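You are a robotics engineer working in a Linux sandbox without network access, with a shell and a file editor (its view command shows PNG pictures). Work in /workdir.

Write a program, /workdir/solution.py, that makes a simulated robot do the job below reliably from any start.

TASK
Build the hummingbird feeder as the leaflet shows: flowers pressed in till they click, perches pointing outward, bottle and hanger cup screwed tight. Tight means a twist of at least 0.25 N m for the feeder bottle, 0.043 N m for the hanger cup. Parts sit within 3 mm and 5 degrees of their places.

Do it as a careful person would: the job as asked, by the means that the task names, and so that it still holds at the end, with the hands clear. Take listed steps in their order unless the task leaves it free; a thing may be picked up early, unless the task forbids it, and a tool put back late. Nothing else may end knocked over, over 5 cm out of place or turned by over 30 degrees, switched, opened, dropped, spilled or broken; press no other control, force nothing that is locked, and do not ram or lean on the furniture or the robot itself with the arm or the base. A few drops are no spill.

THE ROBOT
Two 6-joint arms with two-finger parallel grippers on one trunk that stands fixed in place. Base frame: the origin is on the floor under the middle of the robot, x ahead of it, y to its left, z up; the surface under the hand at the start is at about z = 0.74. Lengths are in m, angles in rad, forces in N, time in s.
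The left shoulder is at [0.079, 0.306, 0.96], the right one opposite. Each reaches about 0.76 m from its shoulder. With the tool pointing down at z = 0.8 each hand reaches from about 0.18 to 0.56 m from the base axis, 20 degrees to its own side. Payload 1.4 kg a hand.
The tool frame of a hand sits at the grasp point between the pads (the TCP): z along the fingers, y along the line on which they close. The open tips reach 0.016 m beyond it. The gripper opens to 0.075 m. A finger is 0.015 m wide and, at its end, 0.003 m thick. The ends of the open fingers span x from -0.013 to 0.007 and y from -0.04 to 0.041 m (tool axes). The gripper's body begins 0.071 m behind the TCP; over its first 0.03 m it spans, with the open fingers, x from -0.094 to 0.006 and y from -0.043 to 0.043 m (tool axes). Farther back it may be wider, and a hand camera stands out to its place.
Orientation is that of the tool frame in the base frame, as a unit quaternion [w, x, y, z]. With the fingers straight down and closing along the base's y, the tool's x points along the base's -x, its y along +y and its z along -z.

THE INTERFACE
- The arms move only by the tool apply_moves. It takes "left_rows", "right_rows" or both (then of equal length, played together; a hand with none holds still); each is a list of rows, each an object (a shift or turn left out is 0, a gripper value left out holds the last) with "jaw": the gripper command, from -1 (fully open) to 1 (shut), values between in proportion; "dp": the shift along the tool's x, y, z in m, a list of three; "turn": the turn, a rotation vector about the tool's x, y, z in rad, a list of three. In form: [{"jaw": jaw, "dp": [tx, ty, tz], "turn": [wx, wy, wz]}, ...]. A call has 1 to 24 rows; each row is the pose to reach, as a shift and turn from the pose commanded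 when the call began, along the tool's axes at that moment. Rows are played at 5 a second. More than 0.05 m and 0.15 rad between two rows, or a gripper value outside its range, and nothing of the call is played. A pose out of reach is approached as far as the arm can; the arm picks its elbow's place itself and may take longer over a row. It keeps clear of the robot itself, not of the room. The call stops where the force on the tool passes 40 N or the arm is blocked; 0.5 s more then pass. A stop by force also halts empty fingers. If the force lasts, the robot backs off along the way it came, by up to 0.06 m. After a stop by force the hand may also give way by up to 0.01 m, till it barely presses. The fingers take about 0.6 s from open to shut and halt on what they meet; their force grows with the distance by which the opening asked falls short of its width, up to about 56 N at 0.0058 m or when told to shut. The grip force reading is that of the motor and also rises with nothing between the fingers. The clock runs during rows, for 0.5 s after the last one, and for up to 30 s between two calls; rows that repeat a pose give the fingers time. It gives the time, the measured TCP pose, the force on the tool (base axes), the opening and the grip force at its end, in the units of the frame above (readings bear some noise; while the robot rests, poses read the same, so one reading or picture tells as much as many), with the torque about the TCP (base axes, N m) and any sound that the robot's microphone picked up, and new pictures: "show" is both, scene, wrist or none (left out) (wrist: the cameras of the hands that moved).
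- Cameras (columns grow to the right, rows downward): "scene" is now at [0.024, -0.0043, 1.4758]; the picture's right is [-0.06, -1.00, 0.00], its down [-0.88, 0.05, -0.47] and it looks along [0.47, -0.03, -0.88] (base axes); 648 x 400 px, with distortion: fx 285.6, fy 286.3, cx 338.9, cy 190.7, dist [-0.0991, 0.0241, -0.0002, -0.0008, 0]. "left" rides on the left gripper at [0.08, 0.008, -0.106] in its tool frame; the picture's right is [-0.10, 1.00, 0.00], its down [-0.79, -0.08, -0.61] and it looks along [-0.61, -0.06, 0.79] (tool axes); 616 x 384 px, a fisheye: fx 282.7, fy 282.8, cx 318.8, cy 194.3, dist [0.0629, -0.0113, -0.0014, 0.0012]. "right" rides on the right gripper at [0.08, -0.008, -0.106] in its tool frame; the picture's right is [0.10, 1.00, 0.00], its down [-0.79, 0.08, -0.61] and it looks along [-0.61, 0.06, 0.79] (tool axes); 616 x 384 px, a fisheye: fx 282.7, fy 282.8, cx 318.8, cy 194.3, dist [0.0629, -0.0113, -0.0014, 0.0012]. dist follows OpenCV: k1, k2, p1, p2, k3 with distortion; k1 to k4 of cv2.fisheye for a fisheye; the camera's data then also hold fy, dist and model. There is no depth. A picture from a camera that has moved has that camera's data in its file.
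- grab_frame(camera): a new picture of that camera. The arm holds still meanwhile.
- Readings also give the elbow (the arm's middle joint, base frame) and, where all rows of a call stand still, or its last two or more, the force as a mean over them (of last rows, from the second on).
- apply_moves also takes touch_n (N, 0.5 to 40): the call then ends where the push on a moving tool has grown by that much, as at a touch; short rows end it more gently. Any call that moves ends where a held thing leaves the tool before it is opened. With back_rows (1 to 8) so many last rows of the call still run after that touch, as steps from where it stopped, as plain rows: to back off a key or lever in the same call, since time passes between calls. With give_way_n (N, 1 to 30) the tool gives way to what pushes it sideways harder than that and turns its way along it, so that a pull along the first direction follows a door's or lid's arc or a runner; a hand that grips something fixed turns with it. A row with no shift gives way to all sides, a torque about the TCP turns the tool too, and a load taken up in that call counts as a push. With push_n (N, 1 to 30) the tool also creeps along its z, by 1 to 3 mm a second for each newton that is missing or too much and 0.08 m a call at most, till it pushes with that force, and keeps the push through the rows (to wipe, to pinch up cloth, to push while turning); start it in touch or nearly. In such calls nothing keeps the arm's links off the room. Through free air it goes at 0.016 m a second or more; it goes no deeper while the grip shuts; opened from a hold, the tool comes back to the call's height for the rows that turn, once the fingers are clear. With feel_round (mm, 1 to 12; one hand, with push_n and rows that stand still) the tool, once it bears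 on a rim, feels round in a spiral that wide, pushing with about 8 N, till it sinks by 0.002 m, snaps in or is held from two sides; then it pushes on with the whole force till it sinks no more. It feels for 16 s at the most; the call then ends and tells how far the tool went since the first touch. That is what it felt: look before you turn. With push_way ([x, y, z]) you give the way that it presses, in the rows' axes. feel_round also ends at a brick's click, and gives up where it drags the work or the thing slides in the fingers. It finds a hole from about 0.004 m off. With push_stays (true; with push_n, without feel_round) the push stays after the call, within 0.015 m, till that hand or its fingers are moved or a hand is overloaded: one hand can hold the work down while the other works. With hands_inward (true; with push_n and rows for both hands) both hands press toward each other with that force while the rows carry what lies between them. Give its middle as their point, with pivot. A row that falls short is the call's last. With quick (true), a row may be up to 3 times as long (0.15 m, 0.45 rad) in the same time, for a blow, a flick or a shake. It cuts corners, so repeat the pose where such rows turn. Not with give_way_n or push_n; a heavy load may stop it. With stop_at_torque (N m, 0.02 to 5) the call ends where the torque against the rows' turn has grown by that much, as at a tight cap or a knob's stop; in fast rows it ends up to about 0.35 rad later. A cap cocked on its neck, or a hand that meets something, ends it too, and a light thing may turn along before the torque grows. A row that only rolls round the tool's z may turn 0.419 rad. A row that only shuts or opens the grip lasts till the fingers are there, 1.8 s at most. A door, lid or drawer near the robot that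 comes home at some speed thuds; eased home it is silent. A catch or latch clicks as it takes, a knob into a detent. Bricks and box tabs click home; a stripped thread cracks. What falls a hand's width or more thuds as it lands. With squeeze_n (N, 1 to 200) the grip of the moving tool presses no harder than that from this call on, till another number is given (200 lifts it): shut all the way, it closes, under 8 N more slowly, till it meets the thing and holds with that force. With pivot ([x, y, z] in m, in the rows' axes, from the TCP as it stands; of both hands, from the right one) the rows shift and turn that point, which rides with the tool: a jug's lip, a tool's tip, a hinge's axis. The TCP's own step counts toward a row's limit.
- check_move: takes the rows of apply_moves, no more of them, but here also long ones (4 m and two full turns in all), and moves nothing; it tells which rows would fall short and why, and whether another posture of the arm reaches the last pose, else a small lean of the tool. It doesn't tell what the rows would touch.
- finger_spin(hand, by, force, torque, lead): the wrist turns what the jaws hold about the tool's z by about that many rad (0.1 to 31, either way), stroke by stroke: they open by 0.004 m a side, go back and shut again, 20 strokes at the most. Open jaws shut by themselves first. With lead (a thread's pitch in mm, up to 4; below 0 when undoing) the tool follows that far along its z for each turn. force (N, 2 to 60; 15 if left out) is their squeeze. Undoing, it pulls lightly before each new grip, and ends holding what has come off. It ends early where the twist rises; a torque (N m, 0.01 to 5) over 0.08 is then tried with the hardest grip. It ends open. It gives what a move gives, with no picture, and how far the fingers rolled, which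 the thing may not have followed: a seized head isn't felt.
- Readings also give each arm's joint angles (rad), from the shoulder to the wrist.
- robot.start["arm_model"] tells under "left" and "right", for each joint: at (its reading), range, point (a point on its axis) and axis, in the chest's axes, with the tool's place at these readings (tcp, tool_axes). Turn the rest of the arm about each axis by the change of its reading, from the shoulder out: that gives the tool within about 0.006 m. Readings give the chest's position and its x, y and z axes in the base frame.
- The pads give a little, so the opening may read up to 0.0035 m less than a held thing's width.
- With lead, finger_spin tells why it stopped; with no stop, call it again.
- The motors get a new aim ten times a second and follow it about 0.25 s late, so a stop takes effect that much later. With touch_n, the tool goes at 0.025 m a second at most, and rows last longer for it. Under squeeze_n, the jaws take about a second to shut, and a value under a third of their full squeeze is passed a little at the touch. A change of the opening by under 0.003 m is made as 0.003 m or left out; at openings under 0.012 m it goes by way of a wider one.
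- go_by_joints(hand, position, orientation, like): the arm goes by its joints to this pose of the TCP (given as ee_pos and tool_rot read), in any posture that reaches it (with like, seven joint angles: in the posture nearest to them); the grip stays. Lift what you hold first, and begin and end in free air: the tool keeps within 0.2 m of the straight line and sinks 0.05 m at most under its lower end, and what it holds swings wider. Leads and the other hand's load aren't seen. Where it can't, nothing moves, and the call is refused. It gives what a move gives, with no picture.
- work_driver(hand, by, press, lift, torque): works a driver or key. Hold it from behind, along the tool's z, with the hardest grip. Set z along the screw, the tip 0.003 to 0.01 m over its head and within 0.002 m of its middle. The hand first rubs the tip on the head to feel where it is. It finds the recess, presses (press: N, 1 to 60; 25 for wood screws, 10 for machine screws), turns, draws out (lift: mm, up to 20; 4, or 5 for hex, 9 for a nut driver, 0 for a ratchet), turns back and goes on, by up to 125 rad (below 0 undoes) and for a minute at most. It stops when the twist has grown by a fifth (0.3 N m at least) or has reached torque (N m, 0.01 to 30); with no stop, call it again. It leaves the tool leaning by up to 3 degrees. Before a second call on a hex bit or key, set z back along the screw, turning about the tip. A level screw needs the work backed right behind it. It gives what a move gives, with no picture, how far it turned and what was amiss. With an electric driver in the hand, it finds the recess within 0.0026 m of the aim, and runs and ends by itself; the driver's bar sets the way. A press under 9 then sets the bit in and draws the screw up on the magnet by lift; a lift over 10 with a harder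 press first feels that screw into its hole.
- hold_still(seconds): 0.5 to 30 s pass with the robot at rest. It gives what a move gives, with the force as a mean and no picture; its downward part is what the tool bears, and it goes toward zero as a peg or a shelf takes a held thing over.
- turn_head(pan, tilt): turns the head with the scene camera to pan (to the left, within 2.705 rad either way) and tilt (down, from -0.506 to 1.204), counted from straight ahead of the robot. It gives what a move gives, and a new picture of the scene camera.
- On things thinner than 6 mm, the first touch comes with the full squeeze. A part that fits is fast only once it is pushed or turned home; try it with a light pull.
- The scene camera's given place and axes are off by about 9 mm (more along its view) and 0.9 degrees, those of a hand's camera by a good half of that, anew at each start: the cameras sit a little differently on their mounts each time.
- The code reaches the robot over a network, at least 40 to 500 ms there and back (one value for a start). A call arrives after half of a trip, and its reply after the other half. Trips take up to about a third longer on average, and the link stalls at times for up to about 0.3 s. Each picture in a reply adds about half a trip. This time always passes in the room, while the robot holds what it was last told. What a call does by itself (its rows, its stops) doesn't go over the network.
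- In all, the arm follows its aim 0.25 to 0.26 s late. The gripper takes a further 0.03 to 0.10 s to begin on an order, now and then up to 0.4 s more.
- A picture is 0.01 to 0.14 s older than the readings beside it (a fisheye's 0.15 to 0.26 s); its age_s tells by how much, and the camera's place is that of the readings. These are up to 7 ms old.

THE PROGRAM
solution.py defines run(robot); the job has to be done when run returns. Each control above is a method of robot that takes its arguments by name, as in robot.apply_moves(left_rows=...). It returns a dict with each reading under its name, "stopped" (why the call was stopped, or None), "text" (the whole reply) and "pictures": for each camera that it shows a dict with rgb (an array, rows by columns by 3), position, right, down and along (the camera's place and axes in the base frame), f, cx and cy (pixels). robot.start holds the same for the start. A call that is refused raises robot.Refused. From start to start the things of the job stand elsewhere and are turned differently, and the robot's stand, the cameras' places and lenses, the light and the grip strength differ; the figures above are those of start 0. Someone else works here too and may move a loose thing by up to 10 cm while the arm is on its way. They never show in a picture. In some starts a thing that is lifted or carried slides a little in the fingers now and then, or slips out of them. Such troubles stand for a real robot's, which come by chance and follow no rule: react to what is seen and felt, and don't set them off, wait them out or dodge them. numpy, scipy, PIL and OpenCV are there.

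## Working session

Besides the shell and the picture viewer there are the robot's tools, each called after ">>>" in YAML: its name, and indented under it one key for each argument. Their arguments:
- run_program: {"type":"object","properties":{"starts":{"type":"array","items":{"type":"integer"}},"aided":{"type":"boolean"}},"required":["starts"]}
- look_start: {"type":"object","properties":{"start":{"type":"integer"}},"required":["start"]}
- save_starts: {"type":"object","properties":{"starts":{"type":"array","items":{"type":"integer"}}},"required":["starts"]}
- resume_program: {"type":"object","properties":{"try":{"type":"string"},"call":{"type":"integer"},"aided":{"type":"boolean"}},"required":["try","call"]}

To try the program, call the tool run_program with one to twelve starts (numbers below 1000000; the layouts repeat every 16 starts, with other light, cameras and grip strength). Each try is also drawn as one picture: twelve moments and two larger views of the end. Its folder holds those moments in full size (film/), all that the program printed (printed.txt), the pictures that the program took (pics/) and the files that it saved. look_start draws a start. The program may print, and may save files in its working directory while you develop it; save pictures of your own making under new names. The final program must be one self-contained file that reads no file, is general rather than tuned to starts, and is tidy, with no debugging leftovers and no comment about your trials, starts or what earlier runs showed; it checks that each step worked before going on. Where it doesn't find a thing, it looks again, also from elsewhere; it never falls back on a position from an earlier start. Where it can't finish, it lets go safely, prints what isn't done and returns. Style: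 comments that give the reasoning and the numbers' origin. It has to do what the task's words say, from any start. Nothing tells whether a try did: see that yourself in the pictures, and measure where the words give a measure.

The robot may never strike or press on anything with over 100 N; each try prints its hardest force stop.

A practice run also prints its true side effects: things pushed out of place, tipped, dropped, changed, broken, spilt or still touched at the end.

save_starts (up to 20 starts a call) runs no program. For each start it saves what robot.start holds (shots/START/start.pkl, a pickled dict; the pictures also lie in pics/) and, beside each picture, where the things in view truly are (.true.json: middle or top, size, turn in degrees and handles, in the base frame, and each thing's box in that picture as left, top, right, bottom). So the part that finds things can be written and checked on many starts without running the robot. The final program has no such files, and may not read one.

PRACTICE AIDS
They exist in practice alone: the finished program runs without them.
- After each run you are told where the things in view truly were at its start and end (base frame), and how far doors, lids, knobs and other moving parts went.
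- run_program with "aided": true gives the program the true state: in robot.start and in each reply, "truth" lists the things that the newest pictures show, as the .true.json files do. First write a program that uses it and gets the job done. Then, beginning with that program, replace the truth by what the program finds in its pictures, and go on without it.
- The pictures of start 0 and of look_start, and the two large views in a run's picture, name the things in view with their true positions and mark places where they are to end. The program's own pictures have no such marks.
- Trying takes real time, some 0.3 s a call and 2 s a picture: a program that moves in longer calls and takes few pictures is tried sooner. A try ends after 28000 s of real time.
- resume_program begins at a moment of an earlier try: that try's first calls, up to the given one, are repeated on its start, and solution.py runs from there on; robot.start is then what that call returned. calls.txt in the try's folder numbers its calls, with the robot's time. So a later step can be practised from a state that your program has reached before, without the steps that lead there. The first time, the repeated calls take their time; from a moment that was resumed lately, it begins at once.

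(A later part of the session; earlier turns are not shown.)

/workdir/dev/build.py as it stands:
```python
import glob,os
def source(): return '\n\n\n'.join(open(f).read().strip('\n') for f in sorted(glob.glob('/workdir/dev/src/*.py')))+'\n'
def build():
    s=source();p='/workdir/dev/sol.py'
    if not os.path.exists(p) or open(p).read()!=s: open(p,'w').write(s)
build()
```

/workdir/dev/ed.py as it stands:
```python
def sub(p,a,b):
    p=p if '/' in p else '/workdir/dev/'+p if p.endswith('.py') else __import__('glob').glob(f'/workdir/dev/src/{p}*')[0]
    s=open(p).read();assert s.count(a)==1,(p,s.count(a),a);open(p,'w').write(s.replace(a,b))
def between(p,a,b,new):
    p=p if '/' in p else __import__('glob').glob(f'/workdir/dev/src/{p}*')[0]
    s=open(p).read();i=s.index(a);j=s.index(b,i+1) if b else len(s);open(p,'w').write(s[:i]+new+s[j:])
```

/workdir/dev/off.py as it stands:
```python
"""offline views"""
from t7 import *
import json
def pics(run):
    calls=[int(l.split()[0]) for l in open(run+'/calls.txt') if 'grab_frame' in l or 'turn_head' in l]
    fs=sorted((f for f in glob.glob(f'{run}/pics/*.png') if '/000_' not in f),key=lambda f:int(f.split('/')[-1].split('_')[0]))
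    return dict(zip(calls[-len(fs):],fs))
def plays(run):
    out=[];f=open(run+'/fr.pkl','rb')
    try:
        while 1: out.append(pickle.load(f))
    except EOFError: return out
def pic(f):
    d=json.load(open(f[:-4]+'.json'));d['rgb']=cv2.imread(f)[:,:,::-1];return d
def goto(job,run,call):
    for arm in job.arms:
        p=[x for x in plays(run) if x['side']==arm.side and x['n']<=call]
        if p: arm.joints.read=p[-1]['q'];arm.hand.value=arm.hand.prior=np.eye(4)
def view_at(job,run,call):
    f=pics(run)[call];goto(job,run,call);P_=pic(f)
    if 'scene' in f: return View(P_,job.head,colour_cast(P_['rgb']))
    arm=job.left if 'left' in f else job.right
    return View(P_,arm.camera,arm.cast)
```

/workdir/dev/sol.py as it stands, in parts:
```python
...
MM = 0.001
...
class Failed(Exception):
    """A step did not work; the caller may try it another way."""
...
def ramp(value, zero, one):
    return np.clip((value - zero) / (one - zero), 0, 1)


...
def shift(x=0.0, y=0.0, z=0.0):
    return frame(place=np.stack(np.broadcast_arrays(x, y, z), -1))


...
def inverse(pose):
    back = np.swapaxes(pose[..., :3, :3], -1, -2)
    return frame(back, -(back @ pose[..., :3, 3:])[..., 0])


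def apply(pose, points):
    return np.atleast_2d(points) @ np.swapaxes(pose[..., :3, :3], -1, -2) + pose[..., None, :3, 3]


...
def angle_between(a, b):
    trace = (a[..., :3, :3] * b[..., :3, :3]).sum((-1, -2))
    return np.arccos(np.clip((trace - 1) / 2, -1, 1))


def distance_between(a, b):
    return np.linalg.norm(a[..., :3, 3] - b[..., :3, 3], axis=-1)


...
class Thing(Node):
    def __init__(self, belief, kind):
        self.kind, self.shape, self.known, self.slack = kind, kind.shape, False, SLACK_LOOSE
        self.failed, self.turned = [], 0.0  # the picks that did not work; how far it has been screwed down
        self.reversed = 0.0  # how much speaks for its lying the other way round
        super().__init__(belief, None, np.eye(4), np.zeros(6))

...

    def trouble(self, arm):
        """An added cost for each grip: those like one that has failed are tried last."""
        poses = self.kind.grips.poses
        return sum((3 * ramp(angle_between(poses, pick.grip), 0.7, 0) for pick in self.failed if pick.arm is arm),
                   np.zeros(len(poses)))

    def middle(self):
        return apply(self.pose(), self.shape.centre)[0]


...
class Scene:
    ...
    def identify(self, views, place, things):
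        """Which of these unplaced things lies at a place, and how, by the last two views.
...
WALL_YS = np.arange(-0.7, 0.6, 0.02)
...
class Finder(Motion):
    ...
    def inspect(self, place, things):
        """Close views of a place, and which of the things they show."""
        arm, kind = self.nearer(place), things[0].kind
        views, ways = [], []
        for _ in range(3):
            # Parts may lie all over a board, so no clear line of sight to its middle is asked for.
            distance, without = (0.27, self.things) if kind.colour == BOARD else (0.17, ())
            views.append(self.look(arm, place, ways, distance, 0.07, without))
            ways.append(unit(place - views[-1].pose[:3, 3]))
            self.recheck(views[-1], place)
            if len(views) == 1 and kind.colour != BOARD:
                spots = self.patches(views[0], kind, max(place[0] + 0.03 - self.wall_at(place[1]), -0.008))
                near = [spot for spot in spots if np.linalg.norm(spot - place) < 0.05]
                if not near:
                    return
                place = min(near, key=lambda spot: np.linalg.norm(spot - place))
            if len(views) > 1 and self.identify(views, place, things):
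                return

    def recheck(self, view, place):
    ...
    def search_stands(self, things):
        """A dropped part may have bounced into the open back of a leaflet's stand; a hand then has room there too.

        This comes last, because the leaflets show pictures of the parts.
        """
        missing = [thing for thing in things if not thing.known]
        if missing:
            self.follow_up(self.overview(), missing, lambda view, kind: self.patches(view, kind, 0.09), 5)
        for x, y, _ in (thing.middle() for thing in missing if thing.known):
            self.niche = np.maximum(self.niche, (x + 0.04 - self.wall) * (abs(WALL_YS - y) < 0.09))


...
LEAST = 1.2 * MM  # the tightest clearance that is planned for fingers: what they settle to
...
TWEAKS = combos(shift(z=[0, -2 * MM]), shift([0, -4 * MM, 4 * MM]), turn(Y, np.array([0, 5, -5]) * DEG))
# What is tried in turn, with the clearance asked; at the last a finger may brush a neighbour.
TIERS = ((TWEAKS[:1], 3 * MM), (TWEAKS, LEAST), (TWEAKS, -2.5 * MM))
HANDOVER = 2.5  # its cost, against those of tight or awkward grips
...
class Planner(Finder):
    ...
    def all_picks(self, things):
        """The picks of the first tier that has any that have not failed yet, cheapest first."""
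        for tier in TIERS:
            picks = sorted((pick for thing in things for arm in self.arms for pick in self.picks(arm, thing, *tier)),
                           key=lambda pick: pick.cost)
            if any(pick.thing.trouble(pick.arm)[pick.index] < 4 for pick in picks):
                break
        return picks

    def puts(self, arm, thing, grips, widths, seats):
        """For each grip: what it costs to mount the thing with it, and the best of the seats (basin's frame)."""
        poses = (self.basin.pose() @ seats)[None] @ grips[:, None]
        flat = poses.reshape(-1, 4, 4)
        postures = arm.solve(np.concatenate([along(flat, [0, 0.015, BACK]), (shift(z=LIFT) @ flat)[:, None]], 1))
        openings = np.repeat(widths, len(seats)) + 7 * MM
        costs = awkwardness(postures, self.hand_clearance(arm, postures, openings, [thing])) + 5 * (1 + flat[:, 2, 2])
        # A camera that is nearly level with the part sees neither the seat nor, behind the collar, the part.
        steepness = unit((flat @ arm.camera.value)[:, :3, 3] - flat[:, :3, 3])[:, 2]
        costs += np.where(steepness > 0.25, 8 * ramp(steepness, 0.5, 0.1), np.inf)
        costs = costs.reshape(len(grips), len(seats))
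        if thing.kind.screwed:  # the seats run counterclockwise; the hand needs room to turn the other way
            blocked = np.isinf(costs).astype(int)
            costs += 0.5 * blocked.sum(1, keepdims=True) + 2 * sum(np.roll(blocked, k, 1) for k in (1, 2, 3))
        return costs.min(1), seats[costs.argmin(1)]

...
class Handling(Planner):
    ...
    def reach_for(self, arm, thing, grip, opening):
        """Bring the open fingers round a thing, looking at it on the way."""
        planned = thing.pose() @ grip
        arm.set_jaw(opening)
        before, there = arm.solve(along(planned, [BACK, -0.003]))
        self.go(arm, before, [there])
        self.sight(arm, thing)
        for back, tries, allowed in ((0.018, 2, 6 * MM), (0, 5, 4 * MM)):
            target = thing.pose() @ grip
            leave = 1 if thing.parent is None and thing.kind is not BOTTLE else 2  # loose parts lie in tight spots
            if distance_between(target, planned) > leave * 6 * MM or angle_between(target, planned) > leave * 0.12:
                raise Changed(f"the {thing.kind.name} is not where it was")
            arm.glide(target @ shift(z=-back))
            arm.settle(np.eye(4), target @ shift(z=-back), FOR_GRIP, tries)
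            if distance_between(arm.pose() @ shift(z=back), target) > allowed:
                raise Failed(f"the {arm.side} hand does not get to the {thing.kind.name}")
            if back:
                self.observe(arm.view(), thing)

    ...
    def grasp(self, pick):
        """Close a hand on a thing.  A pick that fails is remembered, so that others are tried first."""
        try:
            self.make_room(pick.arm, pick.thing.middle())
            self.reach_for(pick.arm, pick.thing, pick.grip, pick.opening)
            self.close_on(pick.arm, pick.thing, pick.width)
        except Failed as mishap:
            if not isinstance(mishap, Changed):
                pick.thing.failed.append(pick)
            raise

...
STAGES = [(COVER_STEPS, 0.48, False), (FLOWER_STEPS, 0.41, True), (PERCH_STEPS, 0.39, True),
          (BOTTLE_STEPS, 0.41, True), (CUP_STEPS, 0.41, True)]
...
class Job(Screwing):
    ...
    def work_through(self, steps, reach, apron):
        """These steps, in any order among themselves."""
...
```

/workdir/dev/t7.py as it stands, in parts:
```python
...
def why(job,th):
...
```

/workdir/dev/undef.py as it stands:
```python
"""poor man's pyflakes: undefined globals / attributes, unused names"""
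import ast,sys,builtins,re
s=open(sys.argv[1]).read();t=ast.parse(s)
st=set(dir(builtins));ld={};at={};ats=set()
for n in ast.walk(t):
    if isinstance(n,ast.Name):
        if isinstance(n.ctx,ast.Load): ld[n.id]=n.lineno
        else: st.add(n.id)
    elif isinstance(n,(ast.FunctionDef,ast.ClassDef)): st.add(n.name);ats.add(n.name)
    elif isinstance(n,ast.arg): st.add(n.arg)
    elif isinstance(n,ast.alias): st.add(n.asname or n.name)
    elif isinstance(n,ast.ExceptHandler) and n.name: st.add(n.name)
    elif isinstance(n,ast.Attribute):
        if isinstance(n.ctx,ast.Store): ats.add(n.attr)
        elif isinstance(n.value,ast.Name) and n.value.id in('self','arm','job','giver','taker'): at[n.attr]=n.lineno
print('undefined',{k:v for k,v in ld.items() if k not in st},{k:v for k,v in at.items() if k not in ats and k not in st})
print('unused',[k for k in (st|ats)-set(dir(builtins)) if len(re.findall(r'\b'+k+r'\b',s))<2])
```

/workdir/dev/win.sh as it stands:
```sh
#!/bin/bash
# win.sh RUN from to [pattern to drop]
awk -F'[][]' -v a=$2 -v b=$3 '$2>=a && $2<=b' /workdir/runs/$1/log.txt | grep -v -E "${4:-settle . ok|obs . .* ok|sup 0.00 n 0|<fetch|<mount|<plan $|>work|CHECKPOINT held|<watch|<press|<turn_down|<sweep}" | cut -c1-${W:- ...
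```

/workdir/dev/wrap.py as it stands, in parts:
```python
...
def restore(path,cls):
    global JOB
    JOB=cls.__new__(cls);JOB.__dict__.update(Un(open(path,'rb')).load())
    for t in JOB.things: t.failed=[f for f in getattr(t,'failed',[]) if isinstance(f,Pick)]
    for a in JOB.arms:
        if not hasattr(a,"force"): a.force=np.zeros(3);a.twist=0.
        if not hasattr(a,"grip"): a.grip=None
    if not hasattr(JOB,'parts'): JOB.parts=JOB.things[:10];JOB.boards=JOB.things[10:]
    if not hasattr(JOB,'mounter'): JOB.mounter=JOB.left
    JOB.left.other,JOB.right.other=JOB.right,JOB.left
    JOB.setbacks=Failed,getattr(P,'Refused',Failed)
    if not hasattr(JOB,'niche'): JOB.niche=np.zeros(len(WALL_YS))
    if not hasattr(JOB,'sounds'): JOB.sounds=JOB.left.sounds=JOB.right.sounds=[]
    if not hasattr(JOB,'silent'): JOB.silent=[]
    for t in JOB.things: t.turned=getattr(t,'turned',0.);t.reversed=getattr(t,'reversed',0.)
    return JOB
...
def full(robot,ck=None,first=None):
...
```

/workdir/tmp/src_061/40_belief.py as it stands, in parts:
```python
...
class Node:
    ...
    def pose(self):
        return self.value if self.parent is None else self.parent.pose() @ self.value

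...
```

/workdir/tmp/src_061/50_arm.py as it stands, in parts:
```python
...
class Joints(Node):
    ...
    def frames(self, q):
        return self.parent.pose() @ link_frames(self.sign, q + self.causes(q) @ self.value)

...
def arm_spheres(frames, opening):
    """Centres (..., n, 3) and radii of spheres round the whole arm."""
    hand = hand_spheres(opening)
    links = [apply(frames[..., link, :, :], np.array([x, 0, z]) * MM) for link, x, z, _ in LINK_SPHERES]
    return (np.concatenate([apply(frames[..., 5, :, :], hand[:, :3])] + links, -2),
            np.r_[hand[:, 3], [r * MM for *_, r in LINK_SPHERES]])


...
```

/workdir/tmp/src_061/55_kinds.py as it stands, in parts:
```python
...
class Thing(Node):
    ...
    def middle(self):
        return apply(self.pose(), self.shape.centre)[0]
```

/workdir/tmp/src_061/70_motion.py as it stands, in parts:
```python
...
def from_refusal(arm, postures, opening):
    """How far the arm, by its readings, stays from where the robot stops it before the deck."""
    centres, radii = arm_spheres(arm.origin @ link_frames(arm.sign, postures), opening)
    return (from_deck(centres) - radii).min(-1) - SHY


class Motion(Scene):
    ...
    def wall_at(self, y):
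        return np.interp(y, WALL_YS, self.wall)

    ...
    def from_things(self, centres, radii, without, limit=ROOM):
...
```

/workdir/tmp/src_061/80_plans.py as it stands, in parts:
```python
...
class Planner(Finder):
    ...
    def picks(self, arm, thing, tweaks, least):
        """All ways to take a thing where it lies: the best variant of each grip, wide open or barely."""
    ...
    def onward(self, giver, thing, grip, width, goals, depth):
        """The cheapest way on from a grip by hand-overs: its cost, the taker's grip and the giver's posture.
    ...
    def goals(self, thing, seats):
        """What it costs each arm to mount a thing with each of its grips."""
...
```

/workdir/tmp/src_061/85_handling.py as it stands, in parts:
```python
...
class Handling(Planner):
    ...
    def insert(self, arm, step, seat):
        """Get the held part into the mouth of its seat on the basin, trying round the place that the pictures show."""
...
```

```bash
cd /workdir/dev; W=175 sh win.sh 061_start152 219 250 'sup 0.00 n 0|<fetch|<plan $|take_aim'; W=175 sh win.sh 061_start152 521 536 'sup 0.00 n 0|<fetch|<plan $'; python3 ov.py 061:152 515-535
```

```text
[219] obs R basin ok sup 0.83 n 448 rel [-1.0 -0.6 0.8 mm -0.1 -0.1 -0.1 deg] own 1.2 0.1s
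[219] <plan_slide (345.2 -17.1 0.5 | yaw -66.3 tilt 0.1) unease 0.0 edge 0.136 none
[219] >grasp left flower8 (285.3 265.0 -0.5 | yaw 61.6 tilt 2.3) k24 w23 at [-0.   0.  30.3] z [ 0.  0. -1.] open 39 tilt 2 c 1.5
[226] obs L flower8 NO sup 0.00 0.00 0.43 0.40 0.29 n 83 rel [0.0 0.0 0.0 mm 0.0 0.0 0.0 deg] own 0.0 0.4s
[230] obs L flower8 ok sup 0.00 0.06 0.71 0.67 0.74 n 85 rel [-13.1 -38.8 -2.9 mm 14.9 9.9 -49.4 deg] own 41.2 0.3s
[233] FAILED the flower is not where it was
[235] >grasp left flower8 (313.2 234.8 -1.9 | yaw 12.4 tilt 17.8) k72 w23 at [-0.  -0.  30.3] z [ 0.  0. -1.] open 39 tilt 18 c 1.5
[239] obs L flower8 ok sup 0.31 0.55 0.59 0.62 0.45 n 84 rel [4.1 -1.0 0.9 mm 12.6 -10.1 -19.7 deg] own 4.3 0.1s
[239] FAILED the flower is not where it was
[241] >grasp left flower8 (317.5 234.6 -1.5 | yaw -9.4 tilt 18.1) k72 w23 at [-0.  -0.  30.3] z [ 0.  0. -1.] open 39 tilt 18 c 0.3
[245] obs L flower8 ok sup 0.41 0.49 0.51 0.47 0.38 n 85 rel [-0.6 0.2 -1.1 mm 0.8 -1.1 -0.9 deg] own 0.8 0.3s
[246] settle l ok 0 [-0.7 0.0 -0.1 mm 0.2 -0.2 0.1 deg] -> [-0.7 0.0 -0.1 mm 0.2 -0.2 0.1 deg]
[247] obs L flower8 NO sup 0.35 0.40 0.46 0.35 0.38 n 85 rel [0.0 0.0 0.0 mm 0.0 0.0 0.0 deg] own 0.0 0.3s
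[248] settle l ok 0 [-0.9 -0.4 -0.7 mm 0.0 -0.2 0.1 deg] -> [-0.9 -0.4 -0.7 mm 0.0 -0.2 0.1 deg]
[250] FAILED the left fingers have not closed on the flower
[521] obs L flower8 ok sup 0.77 n 95 rel [0.2 0.1 -0.0 mm -0.2 0.4 -0.7 deg] own 0.5 0.0s
[521] IDENT at [0.323 0.262] -> flower8(308.7 255.7 3.2 | yaw 12.1 tilt 58.2) [0.86 0.86 0.86 0.82 0.82 0.82] 1.3s
[521] <plan_slide (344.5 -20.3 0.9 | yaw -67.7 tilt 0.2) unease 0.0 edge 0.136 none
[521] >grasp left flower8 (308.7 255.7 3.2 | yaw 12.1 tilt 58.2) k277 w25 at [-8.92 -5.15 20.  ] z [0.866 0.5   0.   ] open 41 tilt 36 c 2.2
[526] obs L flower8 ok sup 0.86 n 86 rel [0.7 0.7 0.8 mm 0.2 0.2 0.8 deg] own 0.9 0.1s
[528] settle l ok 1 [2.6 2.5 -1.0 mm -0.4 0.2 -0.1 deg] -> [0.9 0.3 -0.4 mm 0.1 -0.4 0.0 deg]
[529] obs L flower8 ok sup 0.82 n 84 rel [0.2 -0.3 0.3 mm -0.1 -0.1 -0.2 deg] own 0.1 0.0s
[535] settle l NO 5 [1.3 1.5 4.5 mm -0.2 -0.5 -0.6 deg] -> [1.0 1.2 4.8 mm -1.1 -0.2 -1.1 deg]
[535] FAILED the left hand does not get to the flower
[536] >take_aim left lag [  6. -10.  -3.  -1.  -6.   3.] F [ 0.6 -0.4 -0.6]
5
```

View /workdir/tmp/a.png

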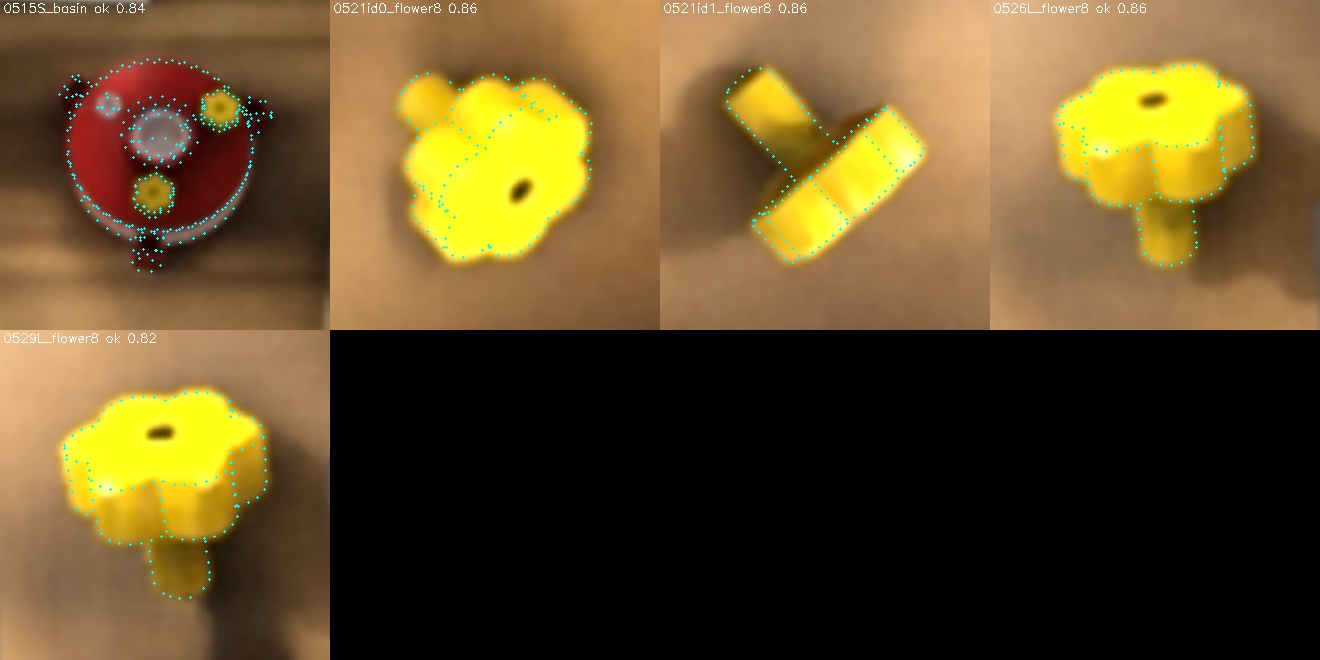

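```bash
cd /workdir/tmp/m; cat > ../p5.py <<'EOF'
import sys; sys.path.insert(0,'/workdir/dev')
from off import *
run='/workdir/runs/061_start152'
job=restore(run+'/ck/535.pkl',Job)
for t in job.things:
    if t.kind.colour==BOARD or t.kind is FLOWER: print(nm(t),t.known,ps(t.pose()))
th=job.things[8];arm=job.left
c,r=arm_spheres(arm.joints.frames(arm.q[None]),arm.width)
k=(c[0,:,2]-r).argmin();print('lowest',(c[0,k,2]-r[k]-TABLE)*1e3,c[0,k],'pose',ps(arm.pose()),arm.pose()[:3,2],arm.pose()[:3,1],'things',job.from_things(c,r,[th]),'deck',from_refusal(arm,arm.q[None],arm.width))
for p in plays(run):
    if 529<p['n']<=535: print(p['n'],p['F'],((p['aims'][-1]-p['q'])*1e3).round())
g=job.goals(th,FLOWER_STEPS[1].seats)
for ti,tier in enumerate(TIERS):
  pk=sorted((p for a in job.arms for p in job.picks(a,th,*tier)),key=lambda p:p.cost);print('tier',ti,len(pk))
  for p in pk[:(8 if ti==0 else 3)]: print('  ',round(p.cost,1),p.arm.side,gr(th,p.index),'tilt %.0f'%np.degrees(np.arccos(-(th.pose()@p.grip)[2,2])),'goal %.1f'%g[p.arm][p.index],'onward %.1f'%job.onward(p.arm,th,p.grip,p.width,g,1)[0])
ims=[cv2.imread(pics(run)[k]) for k in (529,)]+[cv2.imread(pics(run)[515])[:384,:616]]
cv2.imwrite('/workdir/tmp/a.png',np.hstack(ims))
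EOF
OMP_NUM_THREADS=1 python3 ../p5.py | cut -c1-250; grep "IDENT" ../../runs/061_start152/log.txt | sed -n 9,16p | cut -c1-150
```

```text
flower4 True (359.5 -57.3 20.7 | yaw 112.2 tilt 1.0)
flower6 True (304.9 -14.9 20.8 | yaw -128.0 tilt 0.6)
flower8 True (309.3 256.4 2.7 | yaw 13.1 tilt 58.3)
flowerB True (387.4 232.9 -0.1 | yaw 83.7 tilt 0.1)
perchB True (399.2 -273.5 -0.6 | yaw -79.3 tilt 0.0)
bottleB True (245.4 -214.3 -1.2 | yaw -100.8 tilt 0.0)
lowest 4.596115441259707 [0.334 0.25  0.746] pose (318.1 258.5 25.2 | yaw 34.5 tilt 143.5) [ 0.22   0.553 -0.804] [ 0.678 -0.679 -0.282] things [0.018] deck [0.035]
530 [-4.6, -4.1, 6.6] [-22.  23.   5. -29.   2. -18.]
531 [-4.3, -2.4, 5.7] [-17.  26.  -8. -25.  -7.  -6.]
532 [-3.9, -2.0, 7.0] [-18.  24.  -7. -24.  -9.  -6.]
533 [-3.9, -2.1, 6.0] [-18.  25.  -7. -25.  -9.  -4.]
534 [-4.2, -2.9, 6.5] [-18.  27. -12. -17.  -9.   0.]
535 [-4.7, -3.4, 7.5] [-18.  27. -12. -17.  -9.   0.]
tier 0 9
   1.2 left k277 w25 at [-8.92 -5.15 20.  ] z [0.866 0.5   0.   ] tilt 36 goal inf onward 9.4
   1.5 left k16 w23 at [-8.92  0.   25.15] z [ 0.866  0.    -0.5  ] tilt 11 goal inf onward inf
   1.6 left k18 w23 at [-7.283  0.    27.283] z [ 0.707  0.    -0.707] tilt 16 goal inf onward inf
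   1.8 left k14 w23 at [-9.949  0.    22.666] z [ 0.966  0.    -0.259] tilt 20 goal inf onward inf
   2.0 left k280 w25 at [-7.725 -4.46  25.15 ] z [ 0.75   0.433 -0.5  ] tilt 15 goal inf onward inf
   2.0 left k279 w25 at [-8.616 -4.975 22.666] z [ 0.837  0.483 -0.259] tilt 23 goal inf onward inf
   2.1 left k282 w25 at [-6.307 -3.642 27.283] z [ 0.612  0.354 -0.707] tilt 19 goal inf onward inf
   2.9 left k278 w25 at [-8.616 -4.975 22.666] z [ 0.837  0.483 -0.259] tilt 23 goal inf onward inf
tier 1 19
   0.7 left k277 w25 at [-8.92 -5.15 20.  ] z [0.866 0.5   0.   ] tilt 36 goal inf onward 9.6
   1.3 left k279 w25 at [-8.616 -4.975 22.666] z [ 0.837  0.483 -0.259] tilt 27 goal inf onward inf
   1.5 left k16 w23 at [-8.92  0.   25.15] z [ 0.866  0.    -0.5  ] tilt 11 goal inf onward inf
tier 2 27
   0.7 left k277 w25 at [-8.92 -5.15 20.  ] z [0.866 0.5   0.   ] tilt 36 goal inf onward 9.6
   1.3 left k279 w25 at [-8.616 -4.975 22.666] z [ 0.837  0.483 -0.259] tilt 27 goal inf onward inf
   1.5 left k16 w23 at [-8.92  0.   25.15] z [ 0.866  0.    -0.5  ] tilt 11 goal inf onward inf
[121] IDENT at [ 0.386 -0.248] -> perch9(374.2 -252.2 7.9 | yaw -16.5 tilt 10.6) [0.87 0.87 0.87 0.87 0.87 0.63] 13.5s
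[128] IDENT at [ 0.242 -0.419] -> perch7(232.9 -421.9 2.9 | yaw 48.2 tilt 37.0) [0.86 0.86 0.86 0.85 0.85 0.74] 14.9s
[135] IDENT at [ 0.383 -0.155] -> perch5(366.2 -171.5 7.8 | yaw -14.2 tilt 11.4) [0.82 0.81 0.81 0.81 0.81 0.81] 19.9s
[143] IDENT at [0.384 0.229] -> flowerB(387.6 233.3 -0.2 | yaw 83.8 tilt 0.1) [0.59 0.59 0.59 0.58 0.56 0.49] 56.0s
[150] IDENT at [ 0.396 -0.269] -> perchB(399.4 -273.1 -0.5 | yaw -79.2 tilt 0.1) [0.74 0.74 0.74 0.74 0.73 0.62] 26.5s
[159] IDENT at [ 0.243 -0.212] -> bottleB(245.4 -214.6 -1.1 | yaw -100.8 tilt 0.1) [0.73 0.73 0.73 0.73 0.72 0.7 ] 6.9s
[295] IDENT at [0.323 0.259] -> flower8(308.7 254.7 3.1 | yaw 100.4 tilt 59.6) [0.84 0.84 0.83 0.83 0.83 0.83] 1.0s
[521] IDENT at [0.323 0.262] -> flower8(308.7 255.7 3.2 | yaw 12.1 tilt 58.2) [0.86 0.86 0.86 0.82 0.82 0.82] 1.3s
```

View /workdir/tmp/a.png

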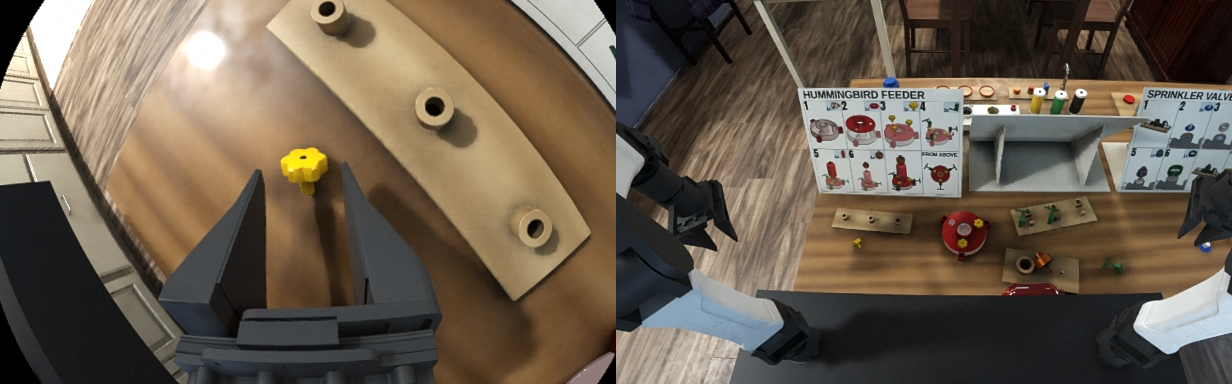

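```bash
cd /workdir/tmp/m; grep fingers ../../runs/061_start152/log.txt | head -7 | cut -c1-100; cat > ../p6.py <<'EOF'
import sys; sys.path.insert(0,'/workdir/dev')
from off import *
run='/workdir/runs/061_start150'
job=restore(run+'/ck/476.pkl',Job)
th=job.things[6];th.known=True
print('wall',job.wall_at(th.middle()[1]),'edge',job.edge)
why(job,th)
P_=pics(run)
ims=[cv2.imread(P_[k])[:384,:616] for k in sorted(P_) if 456<k<=476][-2:]
cv2.imwrite('/workdir/tmp/a.png',np.hstack(ims))
EOF
OMP_NUM_THREADS=1 python3 ../p6.py | cut -c1-250; cd /workdir/dev;  W=150 sh win.sh 061_start150 257 332 'sup 0.00 n 0|<fetch|<plan|take_aim|obs . (basin|cover|bottle|flower[48])|CHECK|settle . ok'
```

```text
[10] fingers L sup 0.79 cam [7.3 -3.4 -1.3 mm -0.2 0.6 -0.6 deg]
[14] fingers L sup 0.75 cam [0.5 -0.5 0.5 mm -0.1 -0.2 0.1 deg]
[17] fingers L sup 0.88 cam [-0.2 -0.0 -0.2 mm -0.0 0.1 -0.0 deg]
[33] fingers R sup 0.82 cam [-1.7 -7.1 0.7 mm 0.0 0.3 0.0 deg]
[37] fingers R sup 0.64 cam [-0.2 -0.1 0.2 mm 0.1 0.1 -0.0 deg]
[41] fingers R sup 0.78 cam [0.1 0.0 -0.1 mm -0.0 -0.0 -0.0 deg]
[250] FAILED the left fingers have not closed on the flower
wall 0.532142611686417 edge 0.18900000000000022
flower6 (535.7 82.8 23.5 | yaw 103.3 tilt 179.0) mid [0.536 0.083 0.752]
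   left deck 25 clear -3.1 lee 0.31 k190 w7 at [-3.465 -6.001 -1.93 ] z [0.354 0.612 0.707] tool z [ 0.526  0.489 -0.696] x [0.503 0.482 0.718]
   left deck 34 clear -3.7 lee 0.26 k188 w7 at [-2.45  -4.244 -3.487] z [0.25  0.433 0.866] tool z [ 0.378  0.347 -0.858] x [0.622 0.592 0.513]
   left deck 31 clear -8.5 lee 0.26 k52 w23 at [-2.575 -4.46  11.08 ] z [0.25  0.433 0.866] tool z [ 0.378  0.347 -0.858] x [0.622 0.592 0.513]
   left deck 60 clear -10.4 lee 0.81 k211 w7 at [-0.   -6.93 -1.93] z [0.    0.707 0.707] tool z [ 0.699  0.167 -0.695] x [-0.677 -0.159 -0.719]
   right deck -6 clear -5.0 lee 0.03 k228 w7 at [ 2.45  -4.244 -3.487] z [-0.25   0.433  0.866] tool z [ 0.493 -0.139 -0.859] x [ 0.821 -0.251  0.512]
   right deck -9 clear -8.6 lee 0.03 k100 w23 at [ 2.575 -4.46  11.08 ] z [-0.25   0.433  0.866] tool z [ 0.493 -0.139 -0.859] x [ 0.821 -0.251  0.512]
   right deck 34 clear -10.4 lee 0.70 k211 w7 at [-0.   -6.93 -1.93] z [0.    0.707 0.707] tool z [ 0.699  0.167 -0.695] x [-0.677 -0.159 -0.719]
   right deck 31 clear -10.6 lee 0.71 k319 w25 at [-0.    -7.283 12.717] z [0.    0.707 0.707] tool z [ 0.699  0.167 -0.695] x [-0.677 -0.159 -0.719]
[257] >grasp left flower6 (482.5 93.3 12.0 | yaw 49.9 tilt 89.4) k239 w7 at [-3.465  6.001 -1.93 ] z [ 0.354 -0.612  0.707] open 23 tilt 54 c 7.3
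[265] obs L flower6 ok sup 0.71 0.84 n 70 rel [0.6 0.4 -0.9 mm 1.5 0.5 0.1 deg] own 0.3 0.1s
[267] obs L flower6 ok sup 0.34 0.40 0.52 0.58 0.50 n 74 rel [-1.4 -4.5 18.7 mm -21.6 16.3 -9.6 deg] own 19.2 0.4s
[267] FAILED the flower is not where it was
[270] >grasp left flower6 (494.0 78.1 10.7 | yaw 80.5 tilt 91.9) k403 w25 at [-6.307  3.642 12.717] z [ 0.612 -0.354  0.707] open 41 tilt 43 c 2.8
[274] obs L flower6 ok sup 0.16 0.48 0.70 0.65 0.78 n 82 rel [3.2 13.1 -14.6 mm 17.3 -3.3 -7.0 deg] own 19.9 0.3s
[274] FAILED the flower is not where it was
[276] >grasp left flower6 (482.7 94.0 14.7 | yaw 75.9 tilt 96.2) k405 w25 at [-4.46   2.575 11.08 ] z [ 0.433 -0.25   0.866] open 41 tilt 49 c 3.1
[280] obs L flower6 ok sup 0.72 0.80 n 82 rel [-0.3 1.9 2.6 mm 1.3 2.6 -0.5 deg] own 2.6 0.1s
[282] obs L flower6 ok sup 0.76 0.84 n 89 rel [0.4 0.0 0.1 mm 2.7 -0.4 0.6 deg] own 0.6 0.1s
[287] apply_moves: stopped in row 8 (left hand): the held thing left the tool; the commanded pose is now the measured one
[289] FAILED the left arm stopped: stopped in row 8 (left hand): the held thing left the tool; the commanded pose is now the measured one
[293] <watch 0/0 in base (40.0 -0.0 19.5 | yaw 118.4 tilt 0.0) sd [0.3 0.2 3.2 mm 0.9 0.9 0.9 deg] F []
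[300] obs R flower6 NO sup 0.00 0.00 0.00 0.00 0.00 0.00 0.00 0.00 0.00 0.00 0.00 0.00 0.00 0.00 n 79 rel [0.0 0.0 0.0 mm 0.0 0.0 0.0 deg] own 0.0 0.4
[300] <watch 1/1 in base (40.0 -0.0 19.5 | yaw 118.4 tilt 0.0) sd [0.3 0.2 3.2 mm 0.9 0.9 0.9 deg] F 0.1
[303] obs R flower6 NO sup 0.00 0.00 0.00 0.00 0.00 0.00 0.00 0.00 0.00 0.00 0.00 0.00 0.00 0.00 n 75 rel [0.0 0.0 0.0 mm 0.0 0.0 0.0 deg] own 0.0 1.0
[303] <watch 1/1 in base (40.0 -0.0 19.5 | yaw 118.4 tilt 0.0) sd [0.3 0.2 3.2 mm 0.9 0.9 0.9 deg] F 0.4
[303] <watch 0/0 in base (-20.0 -34.6 19.5 | yaw 118.4 tilt 0.0) sd [0.3 0.2 3.2 mm 0.9 0.9 0.9 deg] F []
[306] obs R flower6 NO sup 0.00 0.00 0.00 0.00 0.00 0.00 0.00 0.00 0.00 0.00 0.00 0.00 0.00 0.00 n 83 rel [0.0 0.0 0.0 mm 0.0 0.0 0.0 deg] own 0.0 0.6
[306] <watch 1/1 in base (-20.0 -34.6 19.5 | yaw 118.4 tilt 0.0) sd [0.3 0.2 3.2 mm 0.9 0.9 0.9 deg] F -0.1
[309] obs R flower6 NO sup 0.00 0.00 0.00 0.00 0.00 0.00 0.00 0.00 0.00 0.00 0.00 0.00 0.00 0.00 n 80 rel [0.0 0.0 0.0 mm 0.0 0.0 0.0 deg] own 0.0 0.5
[309] <watch 1/1 in base (-20.0 -34.6 19.5 | yaw 118.4 tilt 0.0) sd [0.3 0.2 3.2 mm 0.9 0.9 0.9 deg] F 0.0
[321] obs L flower6 ok sup 0.88 n 98 rel [-0.1 -0.3 -0.0 mm -0.9 0.5 -0.2 deg] own 0.3 0.0s
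[321] IDENT at [0.523 0.085] -> flower6(526.0 81.9 23.7 | yaw 90.8 tilt 177.9) [0.89 0.89 0.89 0.89 0.89 0.89] 1.7s
[321] >grasp left flower6 (526.0 81.9 23.7 | yaw 90.8 tilt 177.9) k211 w7 at [-0.   -6.93 -1.93] z [0.    0.707 0.707] open 23 tilt 47 c 3.2
[325] obs L flower6 ok sup 0.82 n 81 rel [0.9 0.8 0.5 mm 0.3 -0.6 0.2 deg] own 1.0 0.1s
[328] obs L flower6 ok sup 0.84 n 80 rel [-0.2 0.4 -0.3 mm -0.2 -0.1 0.4 deg] own 0.2 0.0s
[332] FAILED the left fingers have not closed on the flower
```

View /workdir/tmp/a.png

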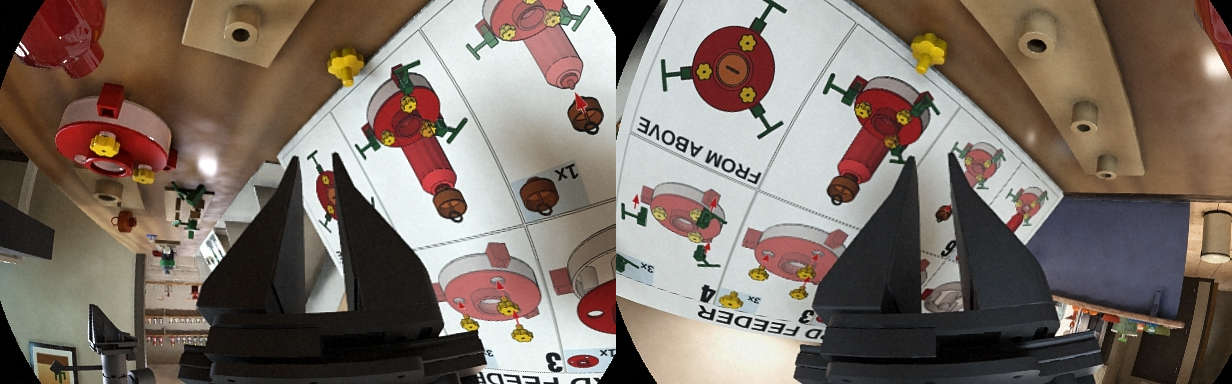

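```bash
cd /workdir/dev; python3 - <<'EOF'
from ed import *
sub('85','''            if distance_between(arm.pose() @ shift(z=back), target) > allowed:
''','''            # A fingertip may meet the table a little early; the part is between the pads all the same.
            miss = (inverse(target) @ arm.pose() @ shift(z=back))[:3, 3] * [1, 1, 1 if thing.parent else 0.5]
            if np.linalg.norm(miss) > allowed:
''')
sub('85','pick.thing.failed.append(pick)','pick.thing.failed.append((pick.arm, pick.grip, pick.thing.pose() @ pick.grip))')
between('55','    def trouble(self, arm):','    def middle','''    def trouble(self, arm):
        """An added cost for each grip: those like one that has failed, on the part or in the room, are tried last."""
        poses = self.kind.grips.poses
        angles = [np.minimum(angle_between(poses, grip), angle_between(self.pose() @ poses, hand))
                  for tried, grip, hand in self.failed if tried is arm]
        return sum((3 * ramp(angle, 0.7, 0) for angle in angles), np.zeros(len(poses)))

''')
sub('55','# the picks that did not work; how far it has been screwed down','# the grips that did not work; how far it has been screwed down')
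between('80','        """The picks of the first tier','    def puts','''        """The picks of the first tier that has any that have not failed twice, cheapest first."""
        for tier in TIERS:
            picks = sorted((pick for thing in things for arm in self.arms for pick in self.picks(arm, thing, *tier)),
                           key=lambda pick: pick.cost)
            fresh = [pick for pick in picks if pick.thing.trouble(pick.arm)[pick.index] < 4]
            if fresh:
                return fresh
        return picks

''')
sub('80','''at the last a finger may brush a neighbour.
TIERS = ((TWEAKS[:1], 3 * MM), (TWEAKS, LEAST), (TWEAKS, -2.5 * MM))''','''at the last a finger may brush or nudge a neighbour.
TIERS = ((TWEAKS[:1], 3 * MM), (TWEAKS, LEAST), (TWEAKS, -2.5 * MM), (TWEAKS, -6 * MM))''')
sub('75','''            if len(views) > 1 and self.identify(views, place, things):
                return
''','''            thing = len(views) > 1 and self.identify(views, place, things)
            if thing:
                return self.note_room(thing)

    def note_room(self, thing, beyond=0.0):
        """Where a thing lies there is room, though the map of the leaflets' feet may be 0.015 m too near."""
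        x, y, _ = apply(thing.pose(), thing.shape.vertices).T
        self.niche = np.maximum(self.niche, (x.max() + beyond - self.wall) * (abs(WALL_YS - y.mean()) < 0.09))
''')
between('75','        for x, y, _ in (thing.middle() for thing in missing',None,'''        for thing in missing:
            if thing.known:
                self.note_room(thing, 0.025)
''')
sub('wrap.py',"t.failed=[f for f in getattr(t,'failed',[]) if isinstance(f,Pick)]","t.failed=[(f.arm,f.grip,f.thing.pose()@f.grip) if isinstance(f,Pick) else f for f in getattr(t,'failed',[])]")
EOF
grep -n "def angle_between" -A5 src/10*; grep -n "__bool__\|__len__" src/*; python3 build.py; python3 undef.py sol.py; awk 'length>120' sol.py; ls ../runs/061_start150/ck ../runs/061_start152/ck | tr '\n' ' '; cd /workdir; cat > solution.py <<'EOF'
import sys; sys.path.insert(0,'/workdir/dev')
from wrap import *
def run(robot):
    def first(job):
        job.work_through(*STAGES[1])
        raise Failed('stop')
    full(robot,'/workdir/runs/061_start150/ck/456.pkl',first)
EOF
```

```text
91:def angle_between(a, b):
92-    trace = (a[..., :3, :3] * b[..., :3, :3]).sum((-1, -2))
93-    return np.arccos(np.clip((trace - 1) / 2, -1, 1))
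94-
95-
96-def distance_between(a, b):
undefined {} {}
unused []
../runs/061_start150/ck: 168.pkl 186.pkl 224.pkl 242.pkl 254.pkl 267.pkl 274.pkl 289.pkl 332.pkl 376.pkl 398.pkl 414.pkl 45.pkl 456.pkl 476.pkl 500.pkl 543.pkl 563.pkl 587.pkl 625.pkl 649.pkl 673.pkl 711.pkl 735.pkl 759.pkl  ../runs/061_start152/ck: 177.pkl 198.pkl 233.pkl 239.pkl 250.pkl 311.pkl 420.pkl 437.pkl 482.pkl 49.pkl 500.pkl 535.pkl 570.pkl 627.pkl 663.pkl 697.pkl 749.pkl 784.pkl 820.pkl 871.pkl 908.pkl 945.pkl 
```

```bash
cd /workdir; cat > solution.py <<'EOF'
import sys; sys.path.insert(0,'/workdir/dev')
from wrap import *
def run(robot):
    def first(job):
        job.work_through(*STAGES[1])
        raise Failed('stop')
    s=os.getcwd().split('start')[-1]
    full(robot,f'/workdir/runs/061_start{s}/ck/'+{'150':'456','152':'482'}[s]+'.pkl',first)
EOF
```

```text
(no output)
```

>>> resume_program:
  try: "061_start150"
  call: 456

```text
start 150: the program ran to its end; ended at 1033 s after 78 calls; force stops 0; side effects: none; picture: runs/062_start150/film.png
truly, at the start (base frame, m): feeder basin middle [0.417, -0.07, 0.76], turned -90.0 degrees; feeder cover middle [0.316, 0.143, 0.749], turned 62.0 degrees; feeder perch middle [0.454, -0.2, 0.751], turned -142.0 degrees; feeder perch middle [0.456, -0.342, 0.765], turned 160.0 degrees; feeder perch middle [0.478, -0.528, 0.747], turned -85.0 degrees; feeder flower middle [0.44, 0.029, 0.752], turned 78.0 degrees; feeder flower middle [0.489, 0.104, 0.752], turned 53.0 degrees; feeder flower middle [0.246, 0.035, 0.752], turned -37.0 degrees; feeder bottle middle [0.242, -0.003, 0.768], turned -73.0 degrees; hanger cup middle [0.32, -0.42, 0.763], turned -170.0 degrees; bottle rack middle [0.33, -0.26, 0.755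], turned -90.0 degrees; perch board middle [0.455, -0.33, 0.755], turned -90.0 degrees; flower board middle [0.462, 0.191, 0.752], turned -94.0 degrees; water filter leaflet middle [0.631, -0.29, 0.873], turned 90.0 degrees; feeder leaflet middle [0.637, 0.153, 0.873], turned -92.0 degrees
truly, at the end (base frame, m): feeder basin middle [0.36, -0.056, 0.76], turned -65.0 degrees; feeder cover middle [0.367, -0.053, 0.775], turned 55.0 degrees; feeder perch middle [0.454, -0.2, 0.751], turned -142.0 degrees; feeder perch middle [0.456, -0.342, 0.765], turned 160.0 degrees; feeder perch middle [0.478, -0.528, 0.747], turned -85.0 degrees; feeder flower middle [0.371, -0.013, 0.772], turned 84.0 degrees; feeder flower middle [0.331, -0.07, 0.772], turned 115.0 degrees; feeder flower middle [0.4, -0.076, 0.772], turned 176.0 degrees; feeder bottle middle [0.345, 0.146, 0.768], turned -160.0 degrees; hanger cup middle [0.32, -0.42, 0.763], turned -170.0 degrees; bottle rack middle [0.33, -0.26, 0.755], turned -90.0 degrees; perch board middle [0.455, -0.33, 0.755], turned -90.0 degrees; new diaphragm middle [0.36, -0.73, 0.749], turned -90.0 degrees; flower board middle [0.462, 0.191, 0.752], turned -94.0 degrees; water filter leaflet middle [0.631, -0.29, 0.873], turned 90.0 degrees
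Giving up stop
undone ['perch 1', 'perch 2', 'perch 3', 'bottle', 'hanger cup'] real 144 cpu 13
```

>>> resume_program:
  try: "061_start152"
  call: 482

```text
start 152: the program ran to its end; ended at 916 s after 77 calls; force stops 0; side effects: none; picture: runs/063_start152/film.png
truly, at the start (base frame, m): feeder basin middle [0.36, 0.009, 0.76], turned -95.0 degrees; feeder cover middle [0.265, 0.178, 0.749], turned -83.0 degrees; feeder perch middle [0.396, -0.25, 0.763], turned -15.0 degrees; feeder perch middle [0.255, -0.398, 0.747], turned 49.0 degrees; feeder perch middle [0.387, -0.17, 0.763], turned -13.0 degrees; feeder flower middle [0.283, 0.27, 0.752], turned 92.0 degrees; feeder flower middle [0.336, 0.201, 0.752], turned 170.0 degrees; feeder flower middle [0.187, 0.082, 0.752], turned 134.0 degrees; feeder bottle middle [0.184, -0.175, 0.768], turned -1.0 degrees; hanger cup middle [0.259, -0.213, 0.771], turned 122.0 degrees; bottle rack middle [0.25, -0.21, 0.755], turned -100.0 degrees; perch board middle [0.404, -0.266, 0.755], turned -78.0 degrees; flower board middle [0.385, 0.239, 0.752], turned -95.0 degrees; water filter leaflet middle [0.581, -0.24, 0.873], turned 90.0 degrees; feeder leaflet middle [0.564, 0.2, 0.873], turned -92.0 degrees
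truly, at the end (base frame, m): feeder basin middle [0.338, -0.014, 0.76], turned -96.0 degrees; feeder cover middle [0.346, -0.014, 0.775], turned 144.0 degrees; feeder perch middle [0.396, -0.25, 0.763], turned -15.0 degrees; feeder perch middle [0.255, -0.398, 0.747], turned 49.0 degrees; feeder perch middle [0.387, -0.17, 0.763], turned -13.0 degrees; feeder flower middle [0.37, 0.017, 0.772], turned 83.0 degrees; feeder flower middle [0.307, -0.011, 0.772], turned 143.0 degrees; feeder flower middle [0.363, -0.052, 0.772], turned 85.0 degrees; feeder bottle middle [0.184, -0.175, 0.768], turned -1.0 degrees; hanger cup middle [0.259, -0.213, 0.771], turned 122.0 degrees; new diaphragm middle [0.31, -0.68, 0.749], turned -90.0 degrees; perch board middle [0.404, -0.266, 0.755], turned -78.0 degrees; bottle rack middle [0.25, -0.21, 0.755], turned -100.0 degrees; flower board middle [0.385, 0.239, 0.752], turned -95.0 degrees; valve leaflet middle [0.579, -0.68, 0.873], turned -90.0 degrees; water filter leaflet middle [0.581, -0.24, 0.873], turned 90.0 degrees
Giving up stop
undone ['perch 1', 'perch 2', 'perch 3', 'bottle', 'hanger cup'] real 153 cpu 9
```

```bash
cd /workdir; cat > solution.py <<'EOF'
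import sys; sys.path.insert(0,'/workdir/dev')
from wrap import *
def run(robot): full(robot)
EOF
cd dev; python3 build.py; python3 undef.py sol.py; awk 'length>120' sol.py; rm -rf ../tmp/src_064; cp -r src ../tmp/src_064; cp sol.py ../tmp/solution_064.py; ls ../runs | tail -3
```

```text
undefined {} {}
unused []
061_start157
062_start150
063_start152
```

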